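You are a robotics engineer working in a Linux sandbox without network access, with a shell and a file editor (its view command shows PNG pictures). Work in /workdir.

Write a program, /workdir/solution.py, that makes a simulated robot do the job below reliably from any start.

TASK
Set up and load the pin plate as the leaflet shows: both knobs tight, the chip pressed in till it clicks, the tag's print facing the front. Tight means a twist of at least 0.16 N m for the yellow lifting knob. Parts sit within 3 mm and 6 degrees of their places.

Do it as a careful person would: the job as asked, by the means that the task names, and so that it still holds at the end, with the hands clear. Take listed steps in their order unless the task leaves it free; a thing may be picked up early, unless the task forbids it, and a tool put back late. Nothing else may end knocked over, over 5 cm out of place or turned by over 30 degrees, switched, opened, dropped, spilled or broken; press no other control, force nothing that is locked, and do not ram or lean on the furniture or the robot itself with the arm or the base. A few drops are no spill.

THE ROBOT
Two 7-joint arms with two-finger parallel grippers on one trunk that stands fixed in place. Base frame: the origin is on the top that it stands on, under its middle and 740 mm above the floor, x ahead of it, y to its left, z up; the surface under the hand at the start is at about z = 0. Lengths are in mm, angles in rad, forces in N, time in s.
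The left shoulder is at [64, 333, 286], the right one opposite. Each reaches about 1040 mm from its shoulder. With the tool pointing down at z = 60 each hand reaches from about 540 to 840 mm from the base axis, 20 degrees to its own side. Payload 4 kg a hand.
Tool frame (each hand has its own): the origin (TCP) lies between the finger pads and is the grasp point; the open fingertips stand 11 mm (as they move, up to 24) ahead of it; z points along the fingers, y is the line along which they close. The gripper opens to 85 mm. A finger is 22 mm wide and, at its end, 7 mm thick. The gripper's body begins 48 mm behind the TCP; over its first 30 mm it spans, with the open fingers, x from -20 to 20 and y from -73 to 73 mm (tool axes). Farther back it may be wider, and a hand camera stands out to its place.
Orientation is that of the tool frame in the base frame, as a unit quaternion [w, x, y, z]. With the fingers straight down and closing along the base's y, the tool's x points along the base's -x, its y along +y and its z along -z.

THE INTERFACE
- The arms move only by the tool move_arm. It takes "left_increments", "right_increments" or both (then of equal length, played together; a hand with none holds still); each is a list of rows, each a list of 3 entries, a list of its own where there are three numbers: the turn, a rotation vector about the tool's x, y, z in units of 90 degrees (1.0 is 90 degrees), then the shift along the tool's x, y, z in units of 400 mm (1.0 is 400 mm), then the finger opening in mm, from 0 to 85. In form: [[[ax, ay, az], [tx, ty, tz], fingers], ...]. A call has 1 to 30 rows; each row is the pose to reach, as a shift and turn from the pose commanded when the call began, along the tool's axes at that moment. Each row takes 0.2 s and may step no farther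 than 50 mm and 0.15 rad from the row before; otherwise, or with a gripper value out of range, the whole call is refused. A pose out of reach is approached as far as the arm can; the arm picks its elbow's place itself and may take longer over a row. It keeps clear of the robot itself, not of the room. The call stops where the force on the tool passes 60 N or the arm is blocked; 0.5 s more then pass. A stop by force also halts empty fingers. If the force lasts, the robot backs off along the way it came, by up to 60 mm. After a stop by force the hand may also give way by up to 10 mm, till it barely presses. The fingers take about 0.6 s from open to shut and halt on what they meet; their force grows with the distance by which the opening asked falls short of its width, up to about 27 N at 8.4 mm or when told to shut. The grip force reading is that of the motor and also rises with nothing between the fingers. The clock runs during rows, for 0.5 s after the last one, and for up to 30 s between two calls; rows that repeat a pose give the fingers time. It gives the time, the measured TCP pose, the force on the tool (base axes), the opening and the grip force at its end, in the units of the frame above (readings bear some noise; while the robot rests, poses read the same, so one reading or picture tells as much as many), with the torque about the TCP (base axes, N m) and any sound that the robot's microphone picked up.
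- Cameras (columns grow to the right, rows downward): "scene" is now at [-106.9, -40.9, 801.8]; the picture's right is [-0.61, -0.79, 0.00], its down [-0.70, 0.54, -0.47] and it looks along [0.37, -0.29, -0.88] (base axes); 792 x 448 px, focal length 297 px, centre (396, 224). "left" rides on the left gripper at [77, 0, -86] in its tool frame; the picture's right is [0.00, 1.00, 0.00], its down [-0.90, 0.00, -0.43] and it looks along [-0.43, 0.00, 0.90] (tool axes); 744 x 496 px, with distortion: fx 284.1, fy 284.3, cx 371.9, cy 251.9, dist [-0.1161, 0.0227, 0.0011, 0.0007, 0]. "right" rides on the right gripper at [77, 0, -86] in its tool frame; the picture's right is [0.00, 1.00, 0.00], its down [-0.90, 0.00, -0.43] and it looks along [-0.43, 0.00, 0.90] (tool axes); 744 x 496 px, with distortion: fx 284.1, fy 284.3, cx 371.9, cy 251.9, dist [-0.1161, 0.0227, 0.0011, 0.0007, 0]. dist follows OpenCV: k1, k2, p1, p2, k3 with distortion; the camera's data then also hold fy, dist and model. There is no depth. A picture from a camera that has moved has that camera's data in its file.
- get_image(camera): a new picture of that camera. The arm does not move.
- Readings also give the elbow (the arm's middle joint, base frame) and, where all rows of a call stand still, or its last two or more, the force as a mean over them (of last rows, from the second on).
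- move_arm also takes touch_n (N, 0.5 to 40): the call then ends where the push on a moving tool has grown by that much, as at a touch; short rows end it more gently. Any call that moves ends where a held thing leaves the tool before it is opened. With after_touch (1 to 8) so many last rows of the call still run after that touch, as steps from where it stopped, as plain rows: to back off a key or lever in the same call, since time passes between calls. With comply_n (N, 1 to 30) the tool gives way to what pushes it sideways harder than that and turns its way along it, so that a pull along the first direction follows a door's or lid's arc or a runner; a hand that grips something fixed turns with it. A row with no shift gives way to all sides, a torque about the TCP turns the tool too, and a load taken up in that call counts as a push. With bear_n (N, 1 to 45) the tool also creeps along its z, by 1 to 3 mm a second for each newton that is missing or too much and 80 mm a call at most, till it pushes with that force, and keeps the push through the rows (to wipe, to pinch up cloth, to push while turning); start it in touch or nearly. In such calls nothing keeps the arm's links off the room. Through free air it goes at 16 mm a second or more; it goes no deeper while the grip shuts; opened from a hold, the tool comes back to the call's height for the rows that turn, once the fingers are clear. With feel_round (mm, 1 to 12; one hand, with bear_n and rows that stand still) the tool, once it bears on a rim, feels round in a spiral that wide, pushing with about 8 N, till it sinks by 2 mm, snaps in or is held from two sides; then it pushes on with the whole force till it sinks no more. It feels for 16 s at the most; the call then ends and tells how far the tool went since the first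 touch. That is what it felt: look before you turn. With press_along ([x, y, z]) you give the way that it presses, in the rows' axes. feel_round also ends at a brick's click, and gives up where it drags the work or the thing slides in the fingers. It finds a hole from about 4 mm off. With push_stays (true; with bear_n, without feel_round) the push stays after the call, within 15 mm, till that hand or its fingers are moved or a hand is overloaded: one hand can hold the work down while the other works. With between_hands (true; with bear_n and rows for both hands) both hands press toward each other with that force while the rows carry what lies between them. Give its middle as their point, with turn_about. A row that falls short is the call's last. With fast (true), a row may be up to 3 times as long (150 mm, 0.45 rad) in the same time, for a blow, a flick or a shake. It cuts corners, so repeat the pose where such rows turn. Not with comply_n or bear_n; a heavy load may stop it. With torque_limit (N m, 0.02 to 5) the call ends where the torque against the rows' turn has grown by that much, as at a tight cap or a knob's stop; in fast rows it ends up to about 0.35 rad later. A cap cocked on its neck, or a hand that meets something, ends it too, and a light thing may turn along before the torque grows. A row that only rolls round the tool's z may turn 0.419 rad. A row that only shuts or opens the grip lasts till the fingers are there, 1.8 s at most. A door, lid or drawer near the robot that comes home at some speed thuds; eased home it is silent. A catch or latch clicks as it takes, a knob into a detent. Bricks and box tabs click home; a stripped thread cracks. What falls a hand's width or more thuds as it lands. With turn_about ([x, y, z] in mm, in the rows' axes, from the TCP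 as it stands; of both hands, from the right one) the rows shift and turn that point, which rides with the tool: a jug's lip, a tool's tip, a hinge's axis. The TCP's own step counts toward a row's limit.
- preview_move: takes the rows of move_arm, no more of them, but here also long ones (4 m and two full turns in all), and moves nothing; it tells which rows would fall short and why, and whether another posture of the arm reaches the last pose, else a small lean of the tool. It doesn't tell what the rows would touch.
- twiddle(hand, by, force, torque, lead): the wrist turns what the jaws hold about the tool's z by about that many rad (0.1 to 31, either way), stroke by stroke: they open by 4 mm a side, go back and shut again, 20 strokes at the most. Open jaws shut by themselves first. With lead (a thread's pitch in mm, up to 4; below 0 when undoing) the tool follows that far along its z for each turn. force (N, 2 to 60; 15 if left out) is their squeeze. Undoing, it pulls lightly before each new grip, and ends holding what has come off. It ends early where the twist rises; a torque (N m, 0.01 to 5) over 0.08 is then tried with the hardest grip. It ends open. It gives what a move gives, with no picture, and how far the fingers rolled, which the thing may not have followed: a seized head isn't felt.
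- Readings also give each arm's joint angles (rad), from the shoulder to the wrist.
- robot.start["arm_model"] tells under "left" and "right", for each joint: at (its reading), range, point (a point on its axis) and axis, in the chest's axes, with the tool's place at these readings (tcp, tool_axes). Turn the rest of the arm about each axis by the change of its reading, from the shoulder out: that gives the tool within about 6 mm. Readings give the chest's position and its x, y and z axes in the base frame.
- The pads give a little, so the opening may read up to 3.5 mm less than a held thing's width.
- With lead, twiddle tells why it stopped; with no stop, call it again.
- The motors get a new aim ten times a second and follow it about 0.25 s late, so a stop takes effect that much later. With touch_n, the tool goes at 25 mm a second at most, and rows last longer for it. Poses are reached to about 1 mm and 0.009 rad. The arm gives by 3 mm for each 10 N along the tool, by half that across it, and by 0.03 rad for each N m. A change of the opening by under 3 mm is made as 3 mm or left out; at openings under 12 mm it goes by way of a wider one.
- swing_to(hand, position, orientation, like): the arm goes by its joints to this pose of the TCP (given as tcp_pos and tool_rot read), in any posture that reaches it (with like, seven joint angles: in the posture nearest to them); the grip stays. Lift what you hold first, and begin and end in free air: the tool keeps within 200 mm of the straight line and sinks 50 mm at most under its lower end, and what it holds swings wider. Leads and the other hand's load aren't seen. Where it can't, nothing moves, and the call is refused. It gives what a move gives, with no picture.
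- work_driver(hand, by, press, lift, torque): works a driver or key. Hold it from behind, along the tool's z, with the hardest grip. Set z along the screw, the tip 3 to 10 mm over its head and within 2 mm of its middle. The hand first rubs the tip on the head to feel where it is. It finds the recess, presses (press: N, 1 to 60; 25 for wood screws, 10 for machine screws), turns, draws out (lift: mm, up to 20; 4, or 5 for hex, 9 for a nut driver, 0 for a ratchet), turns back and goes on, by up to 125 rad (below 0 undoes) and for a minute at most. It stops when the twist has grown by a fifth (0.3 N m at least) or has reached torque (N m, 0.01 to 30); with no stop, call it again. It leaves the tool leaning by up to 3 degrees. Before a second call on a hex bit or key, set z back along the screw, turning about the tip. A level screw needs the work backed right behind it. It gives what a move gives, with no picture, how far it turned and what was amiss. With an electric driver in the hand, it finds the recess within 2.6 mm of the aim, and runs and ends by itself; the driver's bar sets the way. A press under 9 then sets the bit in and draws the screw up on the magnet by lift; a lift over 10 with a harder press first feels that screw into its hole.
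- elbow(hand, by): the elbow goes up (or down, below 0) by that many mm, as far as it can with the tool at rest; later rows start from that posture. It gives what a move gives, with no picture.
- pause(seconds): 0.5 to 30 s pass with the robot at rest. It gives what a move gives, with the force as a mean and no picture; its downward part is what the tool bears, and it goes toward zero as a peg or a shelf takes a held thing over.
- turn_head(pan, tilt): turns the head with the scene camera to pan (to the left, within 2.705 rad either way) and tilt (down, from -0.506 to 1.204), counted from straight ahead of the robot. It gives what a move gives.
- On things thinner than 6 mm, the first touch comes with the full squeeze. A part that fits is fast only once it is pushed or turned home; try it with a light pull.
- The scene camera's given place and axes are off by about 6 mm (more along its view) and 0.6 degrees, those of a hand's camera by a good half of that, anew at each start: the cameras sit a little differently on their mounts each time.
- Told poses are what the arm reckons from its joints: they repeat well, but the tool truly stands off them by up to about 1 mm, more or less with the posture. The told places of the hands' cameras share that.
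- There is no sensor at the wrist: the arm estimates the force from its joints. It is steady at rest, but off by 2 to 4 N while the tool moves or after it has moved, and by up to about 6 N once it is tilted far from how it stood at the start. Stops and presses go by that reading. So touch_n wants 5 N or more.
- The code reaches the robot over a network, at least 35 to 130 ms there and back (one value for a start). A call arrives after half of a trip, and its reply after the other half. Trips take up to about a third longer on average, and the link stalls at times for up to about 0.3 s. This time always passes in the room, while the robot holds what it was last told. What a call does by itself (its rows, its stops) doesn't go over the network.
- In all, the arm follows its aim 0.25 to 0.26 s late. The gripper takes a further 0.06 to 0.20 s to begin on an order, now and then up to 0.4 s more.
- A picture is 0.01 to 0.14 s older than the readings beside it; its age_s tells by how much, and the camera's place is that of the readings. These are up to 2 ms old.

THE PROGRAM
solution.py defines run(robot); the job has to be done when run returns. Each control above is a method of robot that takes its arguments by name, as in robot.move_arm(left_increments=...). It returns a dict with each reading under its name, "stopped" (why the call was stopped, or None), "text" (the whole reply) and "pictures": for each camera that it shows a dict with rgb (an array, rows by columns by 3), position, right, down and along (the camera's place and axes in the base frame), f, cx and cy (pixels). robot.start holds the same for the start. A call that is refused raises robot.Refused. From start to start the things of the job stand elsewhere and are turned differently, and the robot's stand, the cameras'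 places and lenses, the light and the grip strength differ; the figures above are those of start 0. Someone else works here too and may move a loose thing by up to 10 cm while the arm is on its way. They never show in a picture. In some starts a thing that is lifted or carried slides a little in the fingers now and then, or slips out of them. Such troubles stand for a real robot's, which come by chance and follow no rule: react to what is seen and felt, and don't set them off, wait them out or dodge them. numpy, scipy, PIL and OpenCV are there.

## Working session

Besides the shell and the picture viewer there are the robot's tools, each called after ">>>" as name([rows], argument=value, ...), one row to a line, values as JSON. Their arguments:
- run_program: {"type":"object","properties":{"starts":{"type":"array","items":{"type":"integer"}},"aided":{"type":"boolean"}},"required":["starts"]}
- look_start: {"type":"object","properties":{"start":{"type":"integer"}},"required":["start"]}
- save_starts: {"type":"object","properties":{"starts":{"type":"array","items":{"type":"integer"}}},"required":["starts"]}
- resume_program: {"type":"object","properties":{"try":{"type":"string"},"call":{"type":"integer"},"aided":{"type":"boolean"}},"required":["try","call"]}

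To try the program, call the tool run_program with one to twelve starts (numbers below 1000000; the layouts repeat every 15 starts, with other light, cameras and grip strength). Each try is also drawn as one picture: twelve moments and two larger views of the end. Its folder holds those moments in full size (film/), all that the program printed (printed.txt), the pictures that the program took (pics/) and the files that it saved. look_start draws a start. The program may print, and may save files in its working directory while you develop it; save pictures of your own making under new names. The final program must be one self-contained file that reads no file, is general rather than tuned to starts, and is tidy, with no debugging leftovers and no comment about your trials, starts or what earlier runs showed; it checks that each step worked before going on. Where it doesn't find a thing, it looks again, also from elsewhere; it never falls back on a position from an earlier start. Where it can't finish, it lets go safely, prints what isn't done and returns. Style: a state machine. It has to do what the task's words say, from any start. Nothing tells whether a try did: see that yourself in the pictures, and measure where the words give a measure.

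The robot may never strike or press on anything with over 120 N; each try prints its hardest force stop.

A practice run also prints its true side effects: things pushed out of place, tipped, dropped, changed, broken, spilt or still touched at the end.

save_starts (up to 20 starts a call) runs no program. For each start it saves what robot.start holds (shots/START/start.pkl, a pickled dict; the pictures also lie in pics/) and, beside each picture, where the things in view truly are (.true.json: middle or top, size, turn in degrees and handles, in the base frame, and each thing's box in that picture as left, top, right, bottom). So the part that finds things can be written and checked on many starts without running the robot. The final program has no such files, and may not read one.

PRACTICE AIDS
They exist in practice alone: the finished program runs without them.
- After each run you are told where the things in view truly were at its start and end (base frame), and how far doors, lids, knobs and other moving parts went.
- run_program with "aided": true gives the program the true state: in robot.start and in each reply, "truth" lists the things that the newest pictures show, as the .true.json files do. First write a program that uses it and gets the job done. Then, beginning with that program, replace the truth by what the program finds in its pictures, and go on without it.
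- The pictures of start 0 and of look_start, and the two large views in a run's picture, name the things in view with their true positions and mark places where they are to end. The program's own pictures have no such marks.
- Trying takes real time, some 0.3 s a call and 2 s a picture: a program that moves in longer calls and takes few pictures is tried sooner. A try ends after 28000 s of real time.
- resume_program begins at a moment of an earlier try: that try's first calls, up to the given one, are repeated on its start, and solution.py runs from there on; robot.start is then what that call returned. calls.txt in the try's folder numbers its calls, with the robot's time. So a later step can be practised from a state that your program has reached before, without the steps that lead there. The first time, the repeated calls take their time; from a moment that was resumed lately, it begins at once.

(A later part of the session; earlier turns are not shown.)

>>> run_program(starts=[15,16,17,18,19,20,21,22], aided=true)

```text
start 15: the program ran to its end; ended at 34 s after 21 calls; force stops 0; side effects: none; picture: runs/007_start15/film.png
truly, at the start (base frame, mm): nest pin middle [286.0, -668.0, 25.0], turned 90.0 degrees; nest pin middle [286.0, -632.0, 25.0], turned 90.0 degrees; nest pin middle [250.0, -668.0, 25.0], turned 90.0 degrees; nest pin middle [286.0, -148.0, 25.0], turned 90.0 degrees; nest pin middle [286.0, -112.0, 25.0], turned 90.0 degrees; nest pin middle [250.0, -148.0, 25.0], turned 90.0 degrees; nest pin middle [250.0, -632.0, 25.0], turned 90.0 degrees; nest pin middle [214.0, -668.0, 25.0], turned 90.0 degrees; nest pin middle [214.0, -632.0, 25.0], turned 90.0 degrees; nest pin middle [250.0, -112.0, 25.0],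 turned 90.0 degrees; nest pin middle [214.0, -148.0, 25.0], turned 90.0 degrees; nest pin middle [214.0, -112.0, 25.0], turned 90.0 degrees; brass billet middle [343.0, -739.0, 30.0], turned 109.0 degrees; aluminium billet middle [286.0, 40.0, 30.0], turned -28.0 degrees; aluminium billet middle [-38.0, -703.0, 30.0], turned 36.0 degrees; brass billet middle [344.0, -316.0, 30.0], turned 36.0 degrees
truly, at the end (base frame, mm): nest pin middle [286.0, -668.0, 25.0], turned 90.0 degrees; nest pin middle [286.0, -632.0, 25.0], turned 90.0 degrees; nest pin middle [250.0, -668.0, 25.0], turned 90.0 degrees; nest pin middle [286.0, -148.0, 25.0], turned 90.0 degrees; nest pin middle [286.0, -112.0, 25.0], turned 90.0 degrees; nest pin middle [250.0, -148.0, 25.0], turned 90.0 degrees; nest pin middle [250.0, -632.0, 25.0], turned 90.0 degrees; nest pin middle [214.0, -668.0, 25.0], turned 90.0 degrees; nest pin middle [214.0, -632.0, 25.0], turned 90.0 degrees; nest pin middle [250.0, -112.0, 25.0], turned 90.0 degrees; nest pin middle [214.0, -148.0, 25.0], turned 90.0 degrees; nest pin middle [214.0, -112.0, 25.0], turned 90.0 degrees; brass billet middle [343.0, -739.0, 30.0], turned 109.0 degrees; aluminium billet middle [286.0, 40.0, 30.0], turned -28.0 degrees; aluminium billet middle [-38.0, -703.0, 30.0], turned 36.0 degrees; brass billet middle [344.0, -316.0, 30.0], turned 36.0 degrees

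start 16: the program ran to its end; ended at 33 s after 21 calls; force stops 0; side effects: none; picture: runs/007_start16/film.png
truly, at the start (base frame, mm): nest pin middle [286.0, -718.0, 25.0], turned 90.0 degrees; nest pin middle [286.0, -682.0, 25.0], turned 90.0 degrees; nest pin middle [250.0, -718.0, 25.0], turned 90.0 degrees; nest pin middle [286.0, -198.0, 25.0], turned 90.0 degrees; nest pin middle [286.0, -162.0, 25.0], turned 90.0 degrees; nest pin middle [250.0, -198.0, 25.0], turned 90.0 degrees; nest pin middle [250.0, -682.0, 25.0], turned 90.0 degrees; nest pin middle [214.0, -718.0, 25.0], turned 90.0 degrees; nest pin middle [214.0, -682.0, 25.0], turned 90.0 degrees; nest pin middle [250.0, -162.0, 25.0], turned 90.0 degrees; nest pin middle [214.0, -198.0, 25.0], turned 90.0 degrees; nest pin middle [214.0, -162.0, 25.0], turned 90.0 degrees; brass billet middle [196.0, -832.0, 30.0], turned 118.0 degrees; aluminium billet middle [357.0, -253.0, 30.0], turned -47.0 degrees; aluminium billet middle [1.0, -846.0, 30.0], turned -70.0 degrees; brass billet middle [44.0, -413.0, 30.0], turned 44.0 degrees
truly, at the end (base frame, mm): nest pin middle [286.0, -718.0, 25.0], turned 90.0 degrees; nest pin middle [286.0, -682.0, 25.0], turned 90.0 degrees; nest pin middle [250.0, -718.0, 25.0], turned 90.0 degrees; nest pin middle [286.0, -198.0, 25.0], turned 90.0 degrees; nest pin middle [286.0, -162.0, 25.0], turned 90.0 degrees; nest pin middle [250.0, -198.0, 25.0], turned 90.0 degrees; nest pin middle [250.0, -682.0, 25.0], turned 90.0 degrees; nest pin middle [214.0, -718.0, 25.0], turned 90.0 degrees; nest pin middle [214.0, -682.0, 25.0], turned 90.0 degrees; nest pin middle [250.0, -162.0, 25.0], turned 90.0 degrees; nest pin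 middle [214.0, -198.0, 25.0], turned 90.0 degrees; nest pin middle [214.0, -162.0, 25.0], turned 90.0 degrees; brass billet middle [196.0, -832.0, 30.0], turned 118.0 degrees; aluminium billet middle [357.0, -253.0, 30.0], turned -47.0 degrees; aluminium billet middle [1.0, -846.0, 30.0], turned -70.0 degrees; brass billet middle [44.0, -413.0, 30.0], turned 44.0 degrees

start 17: the program ran to its end; ended at 33 s after 21 calls; force stops 0; side effects: none; picture: runs/007_start17/film.png
truly, at the start (base frame, mm): nest pin middle [286.0, -668.0, 25.0], turned 90.0 degrees; nest pin middle [286.0, -632.0, 25.0], turned 90.0 degrees; nest pin middle [250.0, -668.0, 25.0], turned 90.0 degrees; nest pin middle [286.0, -148.0, 25.0], turned 90.0 degrees; nest pin middle [286.0, -112.0, 25.0], turned 90.0 degrees; nest pin middle [250.0, -148.0, 25.0], turned 90.0 degrees; nest pin middle [250.0, -632.0, 25.0], turned 90.0 degrees; nest pin middle [214.0, -668.0, 25.0], turned 90.0 degrees; nest pin middle [207.0, -594.0, 6.0], turned 5.0 degrees; nest pin middle [250.0, -112.0, 25.0], turned 90.0 degrees; nest pin middle [214.0, -148.0, 25.0], turned 90.0 degrees; nest pin middle [214.0, -112.0, 25.0], turned 90.0 degrees; brass billet middle [47.0, -774.0, 30.0], turned 32.0 degrees; aluminium billet middle [31.0, -107.0, 30.0], turned 83.0 degrees; aluminium billet middle [317.0, -537.0, 30.0], turned 56.0 degrees; brass billet middle [110.0, -203.0, 30.0], turned 72.0 degrees
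truly, at the end (base frame, mm): nest pin middle [286.0, -668.0, 25.0], turned 90.0 degrees; nest pin middle [286.0, -632.0, 25.0], turned 90.0 degrees; nest pin middle [250.0, -668.0, 25.0], turned 90.0 degrees; nest pin middle [286.0, -148.0, 25.0], turned 90.0 degrees; nest pin middle [286.0, -112.0, 25.0], turned 90.0 degrees; nest pin middle [250.0, -148.0, 25.0], turned 90.0 degrees; nest pin middle [250.0, -632.0, 25.0], turned 90.0 degrees; nest pin middle [214.0, -668.0, 25.0], turned 90.0 degrees; nest pin middle [207.0, -594.0, 6.0], turned 5.0 degrees; nest pin middle [250.0, -112.0, 25.0], turned 90.0 degrees; nest pin middle [214.0, -148.0, 25.0], turned 90.0 degrees; nest pin middle [214.0, -112.0, 25.0], turned 90.0 degrees; brass billet middle [47.0, -774.0, 30.0], turned 32.0 degrees; aluminium billet middle [31.0, -107.0, 30.0], turned 83.0 degrees; aluminium billet middle [317.0, -537.0, 30.0], turned 56.0 degrees; brass billet middle [110.0, -203.0, 30.0], turned 72.0 degrees

start 18: the program ran to its end; ended at 36 s after 21 calls; force stops 0; side effects: none; picture: runs/007_start18/film.png
truly, at the start (base frame, mm): nest pin middle [286.0, -668.0, 25.0], turned 90.0 degrees; nest pin middle [286.0, -632.0, 25.0], turned 90.0 degrees; nest pin middle [250.0, -668.0, 25.0], turned 90.0 degrees; nest pin middle [286.0, -148.0, 25.0], turned 90.0 degrees; nest pin middle [286.0, -112.0, 25.0], turned 90.0 degrees; nest pin middle [250.0, -148.0, 25.0], turned 90.0 degrees; nest pin middle [250.0, -632.0, 25.0], turned 90.0 degrees; nest pin middle [214.0, -668.0, 25.0], turned 90.0 degrees; nest pin middle [214.0, -632.0, 25.0], turned 90.0 degrees; nest pin middle [250.0, -112.0, 25.0], turned 90.0 degrees; nest pin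 middle [214.0, -148.0, 25.0], turned 90.0 degrees; nest pin middle [214.0, -112.0, 25.0], turned 90.0 degrees; brass billet middle [4.0, -665.0, 30.0], turned -39.0 degrees; aluminium billet middle [251.0, 5.0, 30.0], turned 170.0 degrees; aluminium billet middle [142.0, -773.0, 30.0], turned 99.0 degrees; brass billet middle [76.0, -226.0, 30.0], turned -35.0 degrees
truly, at the end (base frame, mm): nest pin middle [286.0, -668.0, 25.0], turned 90.0 degrees; nest pin middle [286.0, -632.0, 25.0], turned 90.0 degrees; nest pin middle [250.0, -668.0, 25.0], turned 90.0 degrees; nest pin middle [286.0, -148.0, 25.0], turned 90.0 degrees; nest pin middle [286.0, -112.0, 25.0], turned 90.0 degrees; nest pin middle [250.0, -148.0, 25.0], turned 90.0 degrees; nest pin middle [250.0, -632.0, 25.0], turned 90.0 degrees; nest pin middle [214.0, -668.0, 25.0], turned 90.0 degrees; nest pin middle [214.0, -632.0, 25.0], turned 90.0 degrees; nest pin middle [250.0, -112.0, 25.0], turned 90.0 degrees; nest pin middle [214.0, -148.0, 25.0], turned 90.0 degrees; nest pin middle [214.0, -112.0, 25.0], turned 90.0 degrees; brass billet middle [4.0, -665.0, 30.0], turned -39.0 degrees; aluminium billet middle [251.0, 5.0, 30.0], turned 170.0 degrees; aluminium billet middle [142.0, -773.0, 30.0], turned 99.0 degrees; brass billet middle [76.0, -226.0, 30.0], turned -35.0 degrees

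start 19: the program ran to its end; ended at 33 s after 21 calls; force stops 0; side effects: none; picture: runs/007_start19/film.png
truly, at the start (base frame, mm): nest pin middle [286.0, -668.0, 25.0], turned 90.0 degrees; nest pin middle [286.0, -632.0, 25.0], turned 90.0 degrees; nest pin middle [250.0, -668.0, 25.0], turned 90.0 degrees; nest pin middle [286.0, -148.0, 25.0], turned 90.0 degrees; nest pin middle [286.0, -112.0, 25.0], turned 90.0 degrees; nest pin middle [250.0, -148.0, 25.0], turned 90.0 degrees; nest pin middle [250.0, -632.0, 25.0], turned 90.0 degrees; nest pin middle [214.0, -668.0, 25.0], turned 90.0 degrees; nest pin middle [214.0, -632.0, 25.0], turned 90.0 degrees; nest pin middle [250.0, -112.0, 25.0], turned 90.0 degrees; nest pin middle [214.0, -148.0, 25.0], turned 90.0 degrees; nest pin middle [214.0, -112.0, 25.0], turned 90.0 degrees; brass billet middle [279.0, -774.0, 30.0], turned 66.0 degrees; aluminium billet middle [357.0, -246.0, 30.0], turned -49.0 degrees; aluminium billet middle [363.0, -687.0, 30.0], turned -43.0 degrees; brass billet middle [332.0, -57.0, 30.0], turned -56.0 degrees
truly, at the end (base frame, mm): nest pin middle [286.0, -668.0, 25.0], turned 90.0 degrees; nest pin middle [286.0, -632.0, 25.0], turned 90.0 degrees; nest pin middle [250.0, -668.0, 25.0], turned 90.0 degrees; nest pin middle [286.0, -148.0, 25.0], turned 90.0 degrees; nest pin middle [286.0, -112.0, 25.0], turned 90.0 degrees; nest pin middle [250.0, -148.0, 25.0], turned 90.0 degrees; nest pin middle [250.0, -632.0, 25.0], turned 90.0 degrees; nest pin middle [214.0, -668.0, 25.0], turned 90.0 degrees; nest pin middle [214.0, -632.0, 25.0], turned 90.0 degrees; nest pin middle [250.0, -112.0, 25.0], turned 90.0 degrees; nest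 pin middle [214.0, -148.0, 25.0], turned 90.0 degrees; nest pin middle [214.0, -112.0, 25.0], turned 90.0 degrees; brass billet middle [279.0, -774.0, 30.0], turned 66.0 degrees; aluminium billet middle [357.0, -246.0, 30.0], turned -49.0 degrees; aluminium billet middle [363.0, -687.0, 30.0], turned -43.0 degrees; brass billet middle [332.0, -57.0, 30.0], turned -56.0 degrees

start 20: the program ran to its end; ended at 34 s after 21 calls; force stops 0; side effects: none; picture: runs/007_start20/film.png
truly, at the start (base frame, mm): nest pin middle [294.0, -715.0, 6.0], turned 1.0 degrees; nest pin middle [286.0, -632.0, 25.0], turned 90.0 degrees; nest pin middle [250.0, -668.0, 25.0], turned 90.0 degrees; nest pin middle [250.0, -632.0, 25.0], turned 90.0 degrees; nest pin middle [214.0, -668.0, 25.0], turned 90.0 degrees; nest pin middle [214.0, -632.0, 25.0], turned 90.0 degrees; brass billet middle [157.0, -776.0, 30.0], turned 41.0 degrees; aluminium billet middle [340.0, -293.0, 30.0], turned -179.0 degrees; aluminium billet middle [8.0, -784.0, 30.0], turned 142.0 degrees; brass billet middle [142.0, 13.0, 30.0], turned 45.0 degrees; green order tag middle [170.0, -650.0, 27.0], turned 90.0 degrees; yellow lifting knob middle [43.0, -560.0, 15.0], turned 55.0 degrees; yellow lifting knob middle [56.0, -152.0, 15.0], turned 57.0 degrees; blue data chip middle [176.0, -124.0, 26.0], turned 85.0 degrees
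truly, at the end (base frame, mm): nest pin middle [294.0, -715.0, 6.0], turned 1.0 degrees; nest pin middle [286.0, -632.0, 25.0], turned 90.0 degrees; nest pin middle [250.0, -668.0, 25.0], turned 90.0 degrees; nest pin middle [286.0, -148.0, 25.0], turned 90.0 degrees; nest pin middle [286.0, -112.0, 25.0], turned 90.0 degrees; nest pin middle [250.0, -148.0, 25.0], turned 90.0 degrees; nest pin middle [250.0, -632.0, 25.0], turned 90.0 degrees; nest pin middle [214.0, -668.0, 25.0], turned 90.0 degrees; nest pin middle [214.0, -632.0, 25.0], turned 90.0 degrees; nest pin middle [250.0, -112.0, 25.0], turned 90.0 degrees; nest pin middle [214.0, -148.0, 25.0], turned 90.0 degrees; nest pin middle [214.0, -112.0, 25.0], turned 90.0 degrees; brass billet middle [157.0, -776.0, 30.0], turned 41.0 degrees; aluminium billet middle [340.0, -293.0, 30.0], turned -179.0 degrees; aluminium billet middle [8.0, -784.0, 30.0], turned 142.0 degrees; brass billet middle [142.0, 13.0, 30.0], turned 45.0 degrees

start 21: the program ran to its end; ended at 33 s after 21 calls; force stops 0; side effects: none; picture: runs/007_start21/film.png
truly, at the start (base frame, mm): nest pin middle [286.0, -668.0, 25.0], turned 90.0 degrees; nest pin middle [286.0, -632.0, 25.0], turned 90.0 degrees; nest pin middle [250.0, -668.0, 25.0], turned 90.0 degrees; nest pin middle [286.0, -148.0, 25.0], turned 90.0 degrees; nest pin middle [286.0, -112.0, 25.0], turned 90.0 degrees; nest pin middle [250.0, -148.0, 25.0], turned 90.0 degrees; nest pin middle [250.0, -632.0, 25.0], turned 90.0 degrees; nest pin middle [214.0, -668.0, 25.0], turned 90.0 degrees; nest pin middle [214.0, -632.0, 25.0], turned 90.0 degrees; nest pin middle [250.0, -112.0, 25.0], turned 90.0 degrees; nest pin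 middle [214.0, -148.0, 25.0], turned 90.0 degrees; nest pin middle [214.0, -112.0, 25.0], turned 90.0 degrees; brass billet middle [334.0, -534.0, 30.0], turned 38.0 degrees; aluminium billet middle [48.0, -204.0, 30.0], turned 142.0 degrees; aluminium billet middle [108.0, -724.0, 30.0], turned -1.0 degrees; brass billet middle [318.0, -292.0, 30.0], turned -83.0 degrees
truly, at the end (base frame, mm): nest pin middle [286.0, -668.0, 25.0], turned 90.0 degrees; nest pin middle [286.0, -632.0, 25.0], turned 90.0 degrees; nest pin middle [250.0, -668.0, 25.0], turned 90.0 degrees; nest pin middle [286.0, -148.0, 25.0], turned 90.0 degrees; nest pin middle [286.0, -112.0, 25.0], turned 90.0 degrees; nest pin middle [250.0, -148.0, 25.0], turned 90.0 degrees; nest pin middle [250.0, -632.0, 25.0], turned 90.0 degrees; nest pin middle [214.0, -668.0, 25.0], turned 90.0 degrees; nest pin middle [214.0, -632.0, 25.0], turned 90.0 degrees; nest pin middle [250.0, -112.0, 25.0], turned 90.0 degrees; nest pin middle [214.0, -148.0, 25.0], turned 90.0 degrees; nest pin middle [214.0, -112.0, 25.0], turned 90.0 degrees; brass billet middle [334.0, -534.0, 30.0], turned 38.0 degrees; aluminium billet middle [48.0, -204.0, 30.0], turned 142.0 degrees; aluminium billet middle [108.0, -724.0, 30.0], turned -1.0 degrees; brass billet middle [318.0, -292.0, 30.0], turned -83.0 degrees

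start 22: the program ran to its end; ended at 35 s after 21 calls; force stops 0; side effects: none; picture: runs/007_start22/film.png
truly, at the start (base frame, mm): nest pin middle [286.0, -668.0, 25.0], turned 90.0 degrees; nest pin middle [286.0, -632.0, 25.0], turned 90.0 degrees; nest pin middle [250.0, -668.0, 25.0], turned 90.0 degrees; nest pin middle [297.0, -197.0, 6.0], turned 177.0 degrees; nest pin middle [286.0, -112.0, 25.0], turned 90.0 degrees; nest pin middle [250.0, -148.0, 25.0], turned 90.0 degrees; nest pin middle [250.0, -632.0, 25.0], turned 90.0 degrees; nest pin middle [214.0, -668.0, 25.0], turned 90.0 degrees; nest pin middle [214.0, -632.0, 25.0], turned 90.0 degrees; nest pin middle [250.0, -112.0, 25.0], turned 90.0 degrees; nest pin middle [214.0, -148.0, 25.0], turned 90.0 degrees; nest pin middle [214.0, -112.0, 25.0], turned 90.0 degrees; brass billet middle [338.0, -772.0, 30.0], turned -149.0 degrees; aluminium billet middle [83.0, -237.0, 30.0], turned 19.0 degrees; aluminium billet middle [145.0, -812.0, 30.0], turned 19.0 degrees; brass billet middle [344.0, -230.0, 30.0], turned 98.0 degrees
truly, at the end (base frame, mm): nest pin middle [286.0, -668.0, 25.0], turned 90.0 degrees; nest pin middle [286.0, -632.0, 25.0], turned 90.0 degrees; nest pin middle [250.0, -668.0, 25.0], turned 90.0 degrees; nest pin middle [297.0, -197.0, 6.0], turned 177.0 degrees; nest pin middle [286.0, -112.0, 25.0], turned 90.0 degrees; nest pin middle [250.0, -148.0, 25.0], turned 90.0 degrees; nest pin middle [250.0, -632.0, 25.0], turned 90.0 degrees; nest pin middle [214.0, -668.0, 25.0], turned 90.0 degrees; nest pin middle [214.0, -632.0, 25.0], turned 90.0 degrees; nest pin middle [250.0, -112.0, 25.0], turned 90.0 degrees; nest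 pin middle [214.0, -148.0, 25.0], turned 90.0 degrees; nest pin middle [214.0, -112.0, 25.0], turned 90.0 degrees; brass billet middle [338.0, -772.0, 30.0], turned -149.0 degrees; aluminium billet middle [83.0, -237.0, 30.0], turned 19.0 degrees; aluminium billet middle [145.0, -812.0, 30.0], turned 19.0 degrees; brass billet middle [344.0, -230.0, 30.0], turned 98.0 degrees
```

```bash
cd /workdir; grep -l "no posture\|refused\|None" runs/0*/log.txt
```

```text
(no output)
```

```bash
cd /workdir && ls -la . src dev && cat src/00_head.py src/05_job.py
```

```text
.:
total 64
drwxr-xr-x  8 agent agent  4096 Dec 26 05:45 .
drwxr-xr-x 22 root  root   4096 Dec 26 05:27 ..
drwxr-xr-x  2 agent agent  4096 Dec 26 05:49 dev
drwxr-xr-x  2 agent agent  4096 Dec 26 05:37 pics
drwxr-xr-x 15 agent agent  4096 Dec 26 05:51 runs
drwxr-xr-x 17 agent agent  4096 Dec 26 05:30 shots
-rw-r--r--  1 agent agent 25623 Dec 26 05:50 solution.py
drwxr-xr-x  2 agent agent  4096 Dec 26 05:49 src
drwxr-xr-x  3 agent agent  4096 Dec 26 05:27 start0

dev:
total 13048
drwxr-xr-x 2 agent agent     4096 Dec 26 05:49 .
drwxr-xr-x 8 agent agent     4096 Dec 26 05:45 ..
-rw-r--r-- 1 agent agent 13291222 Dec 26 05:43 ba.pkl
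-rw-r--r-- 1 agent agent     2840 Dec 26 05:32 base.py
-rw-r--r-- 1 agent agent     1605 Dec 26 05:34 cam.py
-rw-r--r-- 1 agent agent     1132 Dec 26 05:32 e1.py
-rw-r--r-- 1 agent agent     1759 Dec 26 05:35 e2.py
-rw-r--r-- 1 agent agent     1034 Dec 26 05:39 e3.py
-rw-r--r-- 1 agent agent     1100 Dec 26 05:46 e4.py
-rw-r--r-- 1 agent agent     2148 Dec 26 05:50 e5.py
-rw-r--r-- 1 agent agent     1452 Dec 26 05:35 kin0.py
-rw-r--r-- 1 agent agent      917 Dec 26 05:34 mont.py
-rw-r--r-- 1 agent agent     1049 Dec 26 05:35 t1.py
-rw-r--r-- 1 agent agent     1092 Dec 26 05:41 t2.py
-rw-r--r-- 1 agent agent     1331 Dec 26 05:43 t3.py
-rw-r--r-- 1 agent agent     3581 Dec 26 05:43 t4.py
-rw-r--r-- 1 agent agent     1416 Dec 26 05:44 t5.py
-rw-r--r-- 1 agent agent     1688 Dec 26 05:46 t6.py

src:
total 40
drwxr-xr-x 2 agent agent 4096 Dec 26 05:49 .
drwxr-xr-x 8 agent agent 4096 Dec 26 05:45 ..
-rw-r--r-- 1 agent agent 1852 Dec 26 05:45 00_head.py
-rw-r--r-- 1 agent agent 2739 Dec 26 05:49 05_job.py
-rw-r--r-- 1 agent agent 6795 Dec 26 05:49 10_arm.py
-rw-r--r-- 1 agent agent 5376 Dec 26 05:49 20_plan.py
-rw-r--r-- 1 agent agent 2944 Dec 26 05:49 30_hand.py
-rw-r--r-- 1 agent agent 3769 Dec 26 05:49 40_view.py
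"""Sets up and loads the pin plate as the leaflet shows.

Order of work: twelve pins; tag, chip and both knobs; four billets.
Units are mm, rad, N and s, in the base frame unless a name says otherwise.
"""
import itertools
from dataclasses import dataclass, field

import cv2
import numpy as np
from scipy.ndimage import map_coordinates
from scipy.optimize import least_squares
from scipy.spatial.transform import Rotation

SIDES = ("right", "left")
UP = np.array([0.0, 0.0, 1.0])


class Setback(Exception):
    """A step did not work out; the state machine looks again and retries."""


# ---------------------------------------------------------------- geometry

def vec(*values):
    return np.array(values, float)


def norm(v):
    return np.linalg.norm(v, axis=-1)


def unit(v):
    return v / np.maximum(norm(v), 1e-9)[..., None]


def wrap(angle):
    return (angle + np.pi) % (2 * np.pi) - np.pi


def turn(rotvec):
    return Rotation.from_rotvec(rotvec).as_matrix()


def turn_of(matrix):
    return Rotation.from_matrix(matrix).as_rotvec()


def about(axis, angle):
    """Rotation matrices about the y (1) or z (2) axis, for an array of angles."""
    angle = np.asarray(angle, float)
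    i, j = (axis + 1) % 3, (axis + 2) % 3
    m = np.zeros(angle.shape + (3, 3))
    m[..., axis, axis] = 1
    m[..., i, i] = m[..., j, j] = np.cos(angle)
    m[..., j, i] = np.sin(angle)
    m[..., i, j] = -np.sin(angle)
    return m


def level(angle):
    """The level unit vector with this compass angle."""
    return np.stack([np.cos(angle), np.sin(angle), np.zeros_like(angle)], -1)


def tool_axes(heading, lean):
    """A tool with level jaws. Its camera stands out toward `heading`, and its
    fingers point that way by `lean` from straight down."""
    return about(2, heading) @ about(1, -np.asarray(lean)) @ np.diag([1.0, -1.0, -1.0])


# ------------------------------------------------- the job, from the leaflet

@dataclass(frozen=True)
class Kind:
    name: str
    radius: float
    length: float


PIN = Kind("pin", 6.0, 42.0)
TAG = Kind("tag", 1.5, 48.0)
CHIP = Kind("chip", 12.0, 20.0)
KNOB = Kind("knob", 15.0, 30.0)
BRASS = Kind("brass billet", 16.0, 60.0)
ALUMINIUM = Kind("aluminium billet", 22.0, 60.0)
BILLETS = (BRASS, ALUMINIUM)

PIN_SHANK = 12.0
TAG_WIDTH = 50.0
KNOB_TORQUE = 0.16

# The plate's frame has its origin under the plate's middle and x toward the word FRONT.
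PLATE_HALF, PLATE_TOP = vec(95, 160), 20.0
RACK_HALF, RACK_TOP = vec(75, 34), 16.0
RACKS = (vec(30, -260), vec(30, 260))
RACK_HOLES = [rack + vec(x, y) for rack in RACKS for x in (-16, 20, 56) for y in (-18, 18)]
HOLE_RADIUS = 4.2
STUDS, STUD_TOP = (vec(0, -130), vec(0, 130)), 28.0
POCKET, POCKET_FLOOR = vec(66, 128), 12.0
SLOT, SLOT_FLOOR = vec(-68, -122), 7.0
NESTS = ((vec(-46, 52), BRASS), (vec(-46, -52), ALUMINIUM), (vec(46, 52), ALUMINIUM), (vec(46, -52), BRASS))


def nest_holes(middle, billet):
    """The three holes whose pins hold this kind of billet."""
    first = np.pi if billet is BRASS else 0.0
    reach = billet.radius + PIN.radius + 0.7
    return [middle + reach * level(first + k * 2 * np.pi / 3)[:2] for k in range(3)]


PLATE_HOLES = np.array([hole for middle, _ in NESTS for billet in BILLETS for hole in nest_holes(middle, billet)])


@dataclass
class Plate:
    """Where the plate is, with the racks that are bolted down beside it."""
    origin: np.ndarray
    yaw: float

    def at(self, local, z):
        local = np.asarray(local, float)
        flat = local @ about(2, self.yaw)[:2, :2].T
        return self.origin + np.concatenate([flat, np.full(local.shape[:-1] + (1,), z)], -1)

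    def local(self, point):
        return (np.asarray(point)[..., :2] - self.origin[:2]) @ about(2, self.yaw)[:2, :2]

    def floor(self, point):
        """The height of whatever fixed surface is under a point."""
        local = self.local(point)
        z = np.where((np.abs(local) < PLATE_HALF).all(-1), PLATE_TOP, 0.0)
        for rack in RACKS:
            z = np.where((np.abs(local - rack) < RACK_HALF).all(-1), RACK_TOP, z)
        return z + self.origin[2]


@dataclass(eq=False)
class Part:
    """A loose part: the middle of its foot, and the way from its foot to its head."""
    kind: Kind
    foot: np.ndarray
    axis: np.ndarray = field(default_factory=UP.copy)
    facing: float = 0.0

    @property
    def middle(self):
        return self.foot + self.axis * self.kind.length / 2

    @property
    def head(self):
        return self.foot + self.axis * self.kind.length

    @property
    def upright(self):
        return self.axis[2] > 0.9
```

```bash
cd /workdir && cat src/10_arm.py src/20_plan.py
```

```text
# -------------------------------------------------------------- kinematics

class Arm:
    """Forward and inverse kinematics of one arm, for arrays of postures."""

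    AXES = (2, 1, 2, 1, 2, 1, 2)
    FLANGE = np.diag([-1.0, -1.0, 1.0])

    def __init__(self, start, side):
        model = start["arm_model"][side]
        points = np.array(model["point"] + [model["tcp"]], float)
        axes = unit(np.array(model["axis"], float))
        for i, angle in enumerate(model["at"]):
            back = turn(-axes[i] * angle)
            points[i + 1:] = (points[i + 1:] - points[i]) @ back.T + points[i]
            axes[i + 1:] = axes[i + 1:] @ back.T
        points += start["chest position"]
        self.sign = np.round(axes[:, 1] + axes[:, 2])
        self.limits = np.array(model["range"], float)
        self.root = points[0]
        self.links = np.diff(points, axis=0)
        self.shoulder = vec(*points[0, :2], points[1, 2])
        self.upper, self.fore, self.hand = np.diff(points[[1, 3, 5, 7], 2])

    def forward(self, q):
        """The seven joints' places and the TCP (..., 8, 3), and the tool's axes."""
        angles = np.asarray(q) * self.sign
        frame = np.eye(3)
        points = [np.broadcast_to(self.root, angles.shape[:-1] + (3,))]
        for i, axis in enumerate(self.AXES):
            frame = frame @ about(axis, angles[..., i])
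            points.append(points[-1] + frame @ self.links[i])
        return np.stack(points, -2), frame @ self.FLANGE

    @staticmethod
    def _zyz(m, flip):
        return (np.arctan2(flip * m[..., 1, 2], flip * m[..., 0, 2]),
                flip * np.arccos(np.clip(m[..., 2, 2], -1, 1)),
                np.arctan2(flip * m[..., 2, 1], -flip * m[..., 2, 0]))

    def inverse(self, pos, axes, style):
        """Postures for tool poses, and whether each reaches its pose. A style
        is (swivel of the elbow, sign of joint 2, sign of joint 6)."""
        swivel, shoulder_flip, wrist_flip = np.moveaxis(np.asarray(style), -1, 0)
        wrist = pos - self.hand * axes[..., 2]
        aim = wrist
        for _ in range(3):
            ahead, span = unit(aim - self.shoulder), norm(aim - self.shoulder)
            cosine = (span ** 2 - self.upper ** 2 - self.fore ** 2) / (2 * self.upper * self.fore)
            bend = np.arccos(np.clip(cosine, -1, 1))
            rise = np.arctan2(self.fore * np.sin(bend), self.upper + self.fore * np.cos(bend))
            across = unit(np.cross(UP, ahead))
            over = np.cross(ahead, across)
            c, s = np.cos(swivel)[..., None], np.sin(swivel)[..., None]
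            y = c * across - s * over
            z = np.cos(rise)[..., None] * ahead + np.sin(rise)[..., None] * (c * over + s * across)
            upper = np.stack([np.cross(y, z), y, z], -1)
            rest = np.swapaxes(upper @ about(1, bend), -1, -2) @ axes @ self.FLANGE
            q = np.stack(self._zyz(upper, shoulder_flip) + (bend,) + self._zyz(rest, wrist_flip), -1)
            q = q * self.sign
            miss = pos - self.forward(q)[0][..., 7, :]
            aim = aim + miss
        return q, norm(miss) < 2.0

    def slack(self, q):
        """How far each joint is from its nearer end."""
        return np.minimum(q - self.limits[:, 0], self.limits[:, 1] - q)

    def balls(self, q):
        """Balls that cover the moving links: (..., n, 3) middles, and their radii."""
        p = self.forward(q)[0]
        spans = ((1, 3, (0.3, 0.45, 0.6, 0.75, 0.9, 1.0), 56), (3, 5, (0.2, 0.4, 0.6, 0.8, 1.0), 50),
                 (5, 6, (0.25, 0.5, 0.75), 42))
        middles = [p[..., a, :] * (1 - t) + p[..., b, :] * t for a, b, ts, _ in spans for t in ts]
        return np.stack(middles, -2), np.array([r for _, _, ts, r in spans for _ in ts], float)


def fingertip(opening):
    """How far the fingertips stand ahead of the TCP at an opening."""
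    link = 57.0
    return 24.0 - link + np.sqrt(link ** 2 - max(opening / 2 - 6.0, 0.0) ** 2)


def hand_balls(opening):
    """Balls (x, y, z, radius) that cover the gripper and its cameras, in the tool frame."""
    tip, half = fingertip(opening), opening / 2
    knee = vec(53 + 0.12 * opening, -68 - 0.28 * opening)
    balls = []
    for s in (-1, 1):
        balls += [(x, s * (half + 3.5), tip - back, 3.9) for x in (-7.7, 7.7) for back in (3.3, 12, 21, 30)]
        balls += [(0, s * (half + 8), tip - back, 6.5) for back in (12, 23, 34)]
        for x in (-9, 9):
            balls += [(x, s * (half + out), tip - 46, 10) for out in (8, 22)]
            for t in (0.5, 1.0):
                y, z = vec(half + 24, tip - 50) * (1 - t) + knee * t
                balls.append((x, s * y, z, 12))
        balls += [(0, s * 12, -68, 20), (0, s * 22, -92, 23), (83, s * 8, -103, 22), (62, s * 26, -160, 25)]
    balls += [(0, 0, z, 39) for z in (-132, -165)] + [(55, 0, -120, 14)]
    return np.array(balls, float)


def carry(balls, pos, axes):
    """The middles of tool-frame balls at tool poses: (..., n, 3)."""
    return pos[..., None, :] + balls[:, :3] @ np.swapaxes(axes, -1, -2)


class Obstacles:
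    """Upright cylinders, boxes and capsules that the arm has to stay out of."""

    def __init__(self):
        self.posts, self.boxes, self.capsules = [], [], []

    def post(self, place, radius, top):
        self.posts.append((place[0], place[1], radius, top))

    def box(self, middle, half, axes):
        self.boxes.append((np.asarray(middle, float), np.asarray(half, float), axes))

    def capsule(self, a, b, radius):
        self.capsules.append((np.asarray(a, float), np.asarray(b, float), radius))

    def gap(self, middles, radii):
        """The least distance from each set of balls (..., n, 3) to anything."""
        gap = np.full(middles.shape[:-1], 1e3)
        if self.posts:
            posts = np.array(self.posts)
            low = middles[..., 2] - radii < posts[:, 3].max() + 30
            p = middles[low][:, None, :]
            out = np.hypot(p[..., 0] - posts[:, 0], p[..., 1] - posts[:, 1]) - posts[:, 2]
            over = p[..., 2] - posts[:, 3]
            d = np.hypot(np.maximum(out, 0), np.maximum(over, 0)) + np.minimum(np.maximum(out, over), 0)
            gap[low] = np.minimum(gap[low], d.min(-1))
        for middle, half, axes in self.boxes:
            out = np.abs((middles - middle) @ axes) - half
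            gap = np.minimum(gap, norm(np.maximum(out, 0)) + np.minimum(out.max(-1), 0))
        for a, b, radius in self.capsules:
            gap = np.minimum(gap, segment_gap(middles, a, b) - radius)
        return (gap - radii).min(-1)


def segment_gap(points, a, b):
    """Distance from points to the segment a-b."""
    t = np.clip(((points - a) * (b - a)).sum(-1) / np.maximum(((b - a) ** 2).sum(-1), 1e-9), 0, 1)
    return norm(points - a - t[..., None] * (b - a))


# ---------------------------------------------------------------- planning

TRAVEL_HEIGHT = 86.0
COLUMN_RADIUS = 57.0
STYLES = np.array([(swivel, s2, s6) for swivel in np.radians([-50, -32, -16, 0, 16, 32, 50])
                   for s2 in (1, -1) for s6 in (1, -1)])


class Planner:
    """Chooses postures and clear joint paths for one arm, in a given state of the room."""

    def __init__(self, arm, fixtures, things):
        self.arm, self.fixtures, self.things = arm, fixtures, things
        self.column = Obstacles()
        self.column.capsule(arm.shoulder * (1, 1, 0), arm.shoulder, COLUMN_RADIUS)
        self.column.capsule(arm.shoulder - 40 * UP, arm.shoulder + 20 * UP, COLUMN_RADIUS + 8)
        self.random = np.random.default_rng(0)

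    def hand_gap(self, pos, axes, balls):
        middles = carry(balls, pos, axes)
        return np.minimum(self.things.gap(middles, balls[:, 3]), self.column.gap(middles, balls[:, 3]))

    def link_gap(self, q):
        middles, radii = self.arm.balls(q)
        joints, axes = self.arm.forward(q)
        gap = np.minimum(self.things.gap(middles, radii), self.fixtures.gap(middles, radii))
        gap = np.minimum(gap, self.column.gap(middles[..., 7:, :], radii[7:]))
        rough = np.array([(0, 0, -20, 45), (0, 45, -75, 30), (0, -45, -75, 30), (83, 0, -103, 26), (62, 0, -160, 45)])
        own = segment_gap(carry(rough, joints[..., 7, :], axes), joints[..., 1:2, :], joints[..., 3:4, :])
        return np.minimum(gap, (own - rough[:, 3] - COLUMN_RADIUS).min(-1))

    def postures(self, pos, axes, balls, rise=0.0):
        """Ways to hold the tool at any of the poses given, and straight above it up to `rise`.
        Gives each way's cost, the index of its pose, and its posture at the top."""
        heights = np.linspace(0, rise, 3 if rise else 1)
        gap = np.min([self.hand_gap(pos + h * UP, axes, balls) for h in heights], 0)
        free = (gap > 0.5) & (self.fixtures.gap(carry(balls, pos, axes), balls[:, 3]) > 0.3)
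        pose, style = (grid.ravel() for grid in np.meshgrid(np.flatnonzero(free), np.arange(len(STYLES))))
        cost = 0.12 * np.maximum(12 - gap[pose], 0) + 0.5 * np.abs(STYLES[style, 0]) + 0.2 * (STYLES[style, 2] < 0)
        q = below = np.zeros((0, 7))
        for h in heights:
            if not len(pose):
                return cost, pose, q[:0]
            q, good = self.arm.inverse(pos[pose] + h * UP, axes[pose], STYLES[style])
            slack = self.arm.slack(q)
            good &= (slack.min(-1) > 0.04) & (q[:, 3] > 0.25) & (np.abs(q[:, 2]) < 1.9) & (np.abs(q[:, 5]) > 0.12)
            if h:
                good &= np.abs(q - below).max(-1) < 0.7
            pose, style, cost, q, slack = pose[good], style[good], cost[good], q[good], slack[good]
            links = self.link_gap(q)
            strain = (3 * np.maximum(0.3 - slack, 0).sum(-1) + 3 * np.maximum(0.45 - np.abs(q[:, 5]), 0)
                      + 2 * np.maximum(0.7 - q[:, 3], 0) + 0.03 * np.maximum(30 - links, 0))
            good = links > 3
            pose, style, cost, q = pose[good], style[good], (cost + strain / len(heights))[good], q[good]
            below = q
        return cost, pose, q

    def _room(self, q, balls):
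        joints, axes = self.arm.forward(q)
        pos = joints[..., 7, :]
        height = (carry(balls, pos, axes)[..., 2] - balls[:, 3]).min(-1)
        return np.stack([self.hand_gap(pos, axes, balls), self.link_gap(q), height - TRAVEL_HEIGHT + 12], -1)

    def path(self, start, goal, balls):
        """Postures to pass through, so that each straight joint move between them is clear."""
        ends = self._room(np.array([start, goal]), balls)

        def clear(a, b):
            q = np.linspace(a, b, int(np.abs(b - a).max() / 0.06) + 3)
            need = np.full((len(q), 3), 12.0)
            for end, room in zip((start, goal), ends):
                away = np.abs(q - end).max(-1)[:, None]
                need = np.minimum(need, room - 2 + 25 * away)
            return (self._room(q, balls) >= need).all()

        if clear(start, goal):
            return [goal]
        low, high = self.arm.limits[:, 0] + 0.1, self.arm.limits[:, 1] - 0.1
        spread = vec(1, 0.7, 0.7, 0.9, 0.8, 0.8, 0.6)
        from_start, to_goal = [], []
        for width in (0.15, 0.3, 0.5, 0.8):
            share = self.random.uniform(0, 1, (150, 1))
            vias = start + share * (goal - start) + self.random.normal(0, width, (150, 7)) * spread
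            vias = np.clip(vias, low, high)
            vias = vias[(self._room(vias, balls) > 25).all(-1)]
            detour = norm(vias - start) + norm(vias - goal)
            for via in vias[np.argsort(detour)][:25]:
                leaves, arrives = clear(start, via), clear(via, goal)
                if leaves and arrives:
                    return [via, goal]
                from_start += [via] * int(leaves)
                to_goal += [via] * int(arrives)
            pairs = sorted(itertools.product(from_start, to_goal),
                           key=lambda p: norm(p[0] - start) + norm(p[1] - p[0]) + norm(goal - p[1]))
            for first, second in pairs[:20]:
                if clear(first, second):
                    return [first, second, goal]
        return None


def travel_cost(a, b):
    change = np.abs(a - b)
    return 0.35 * change.max(-1) + 0.08 * change.sum(-1)
```

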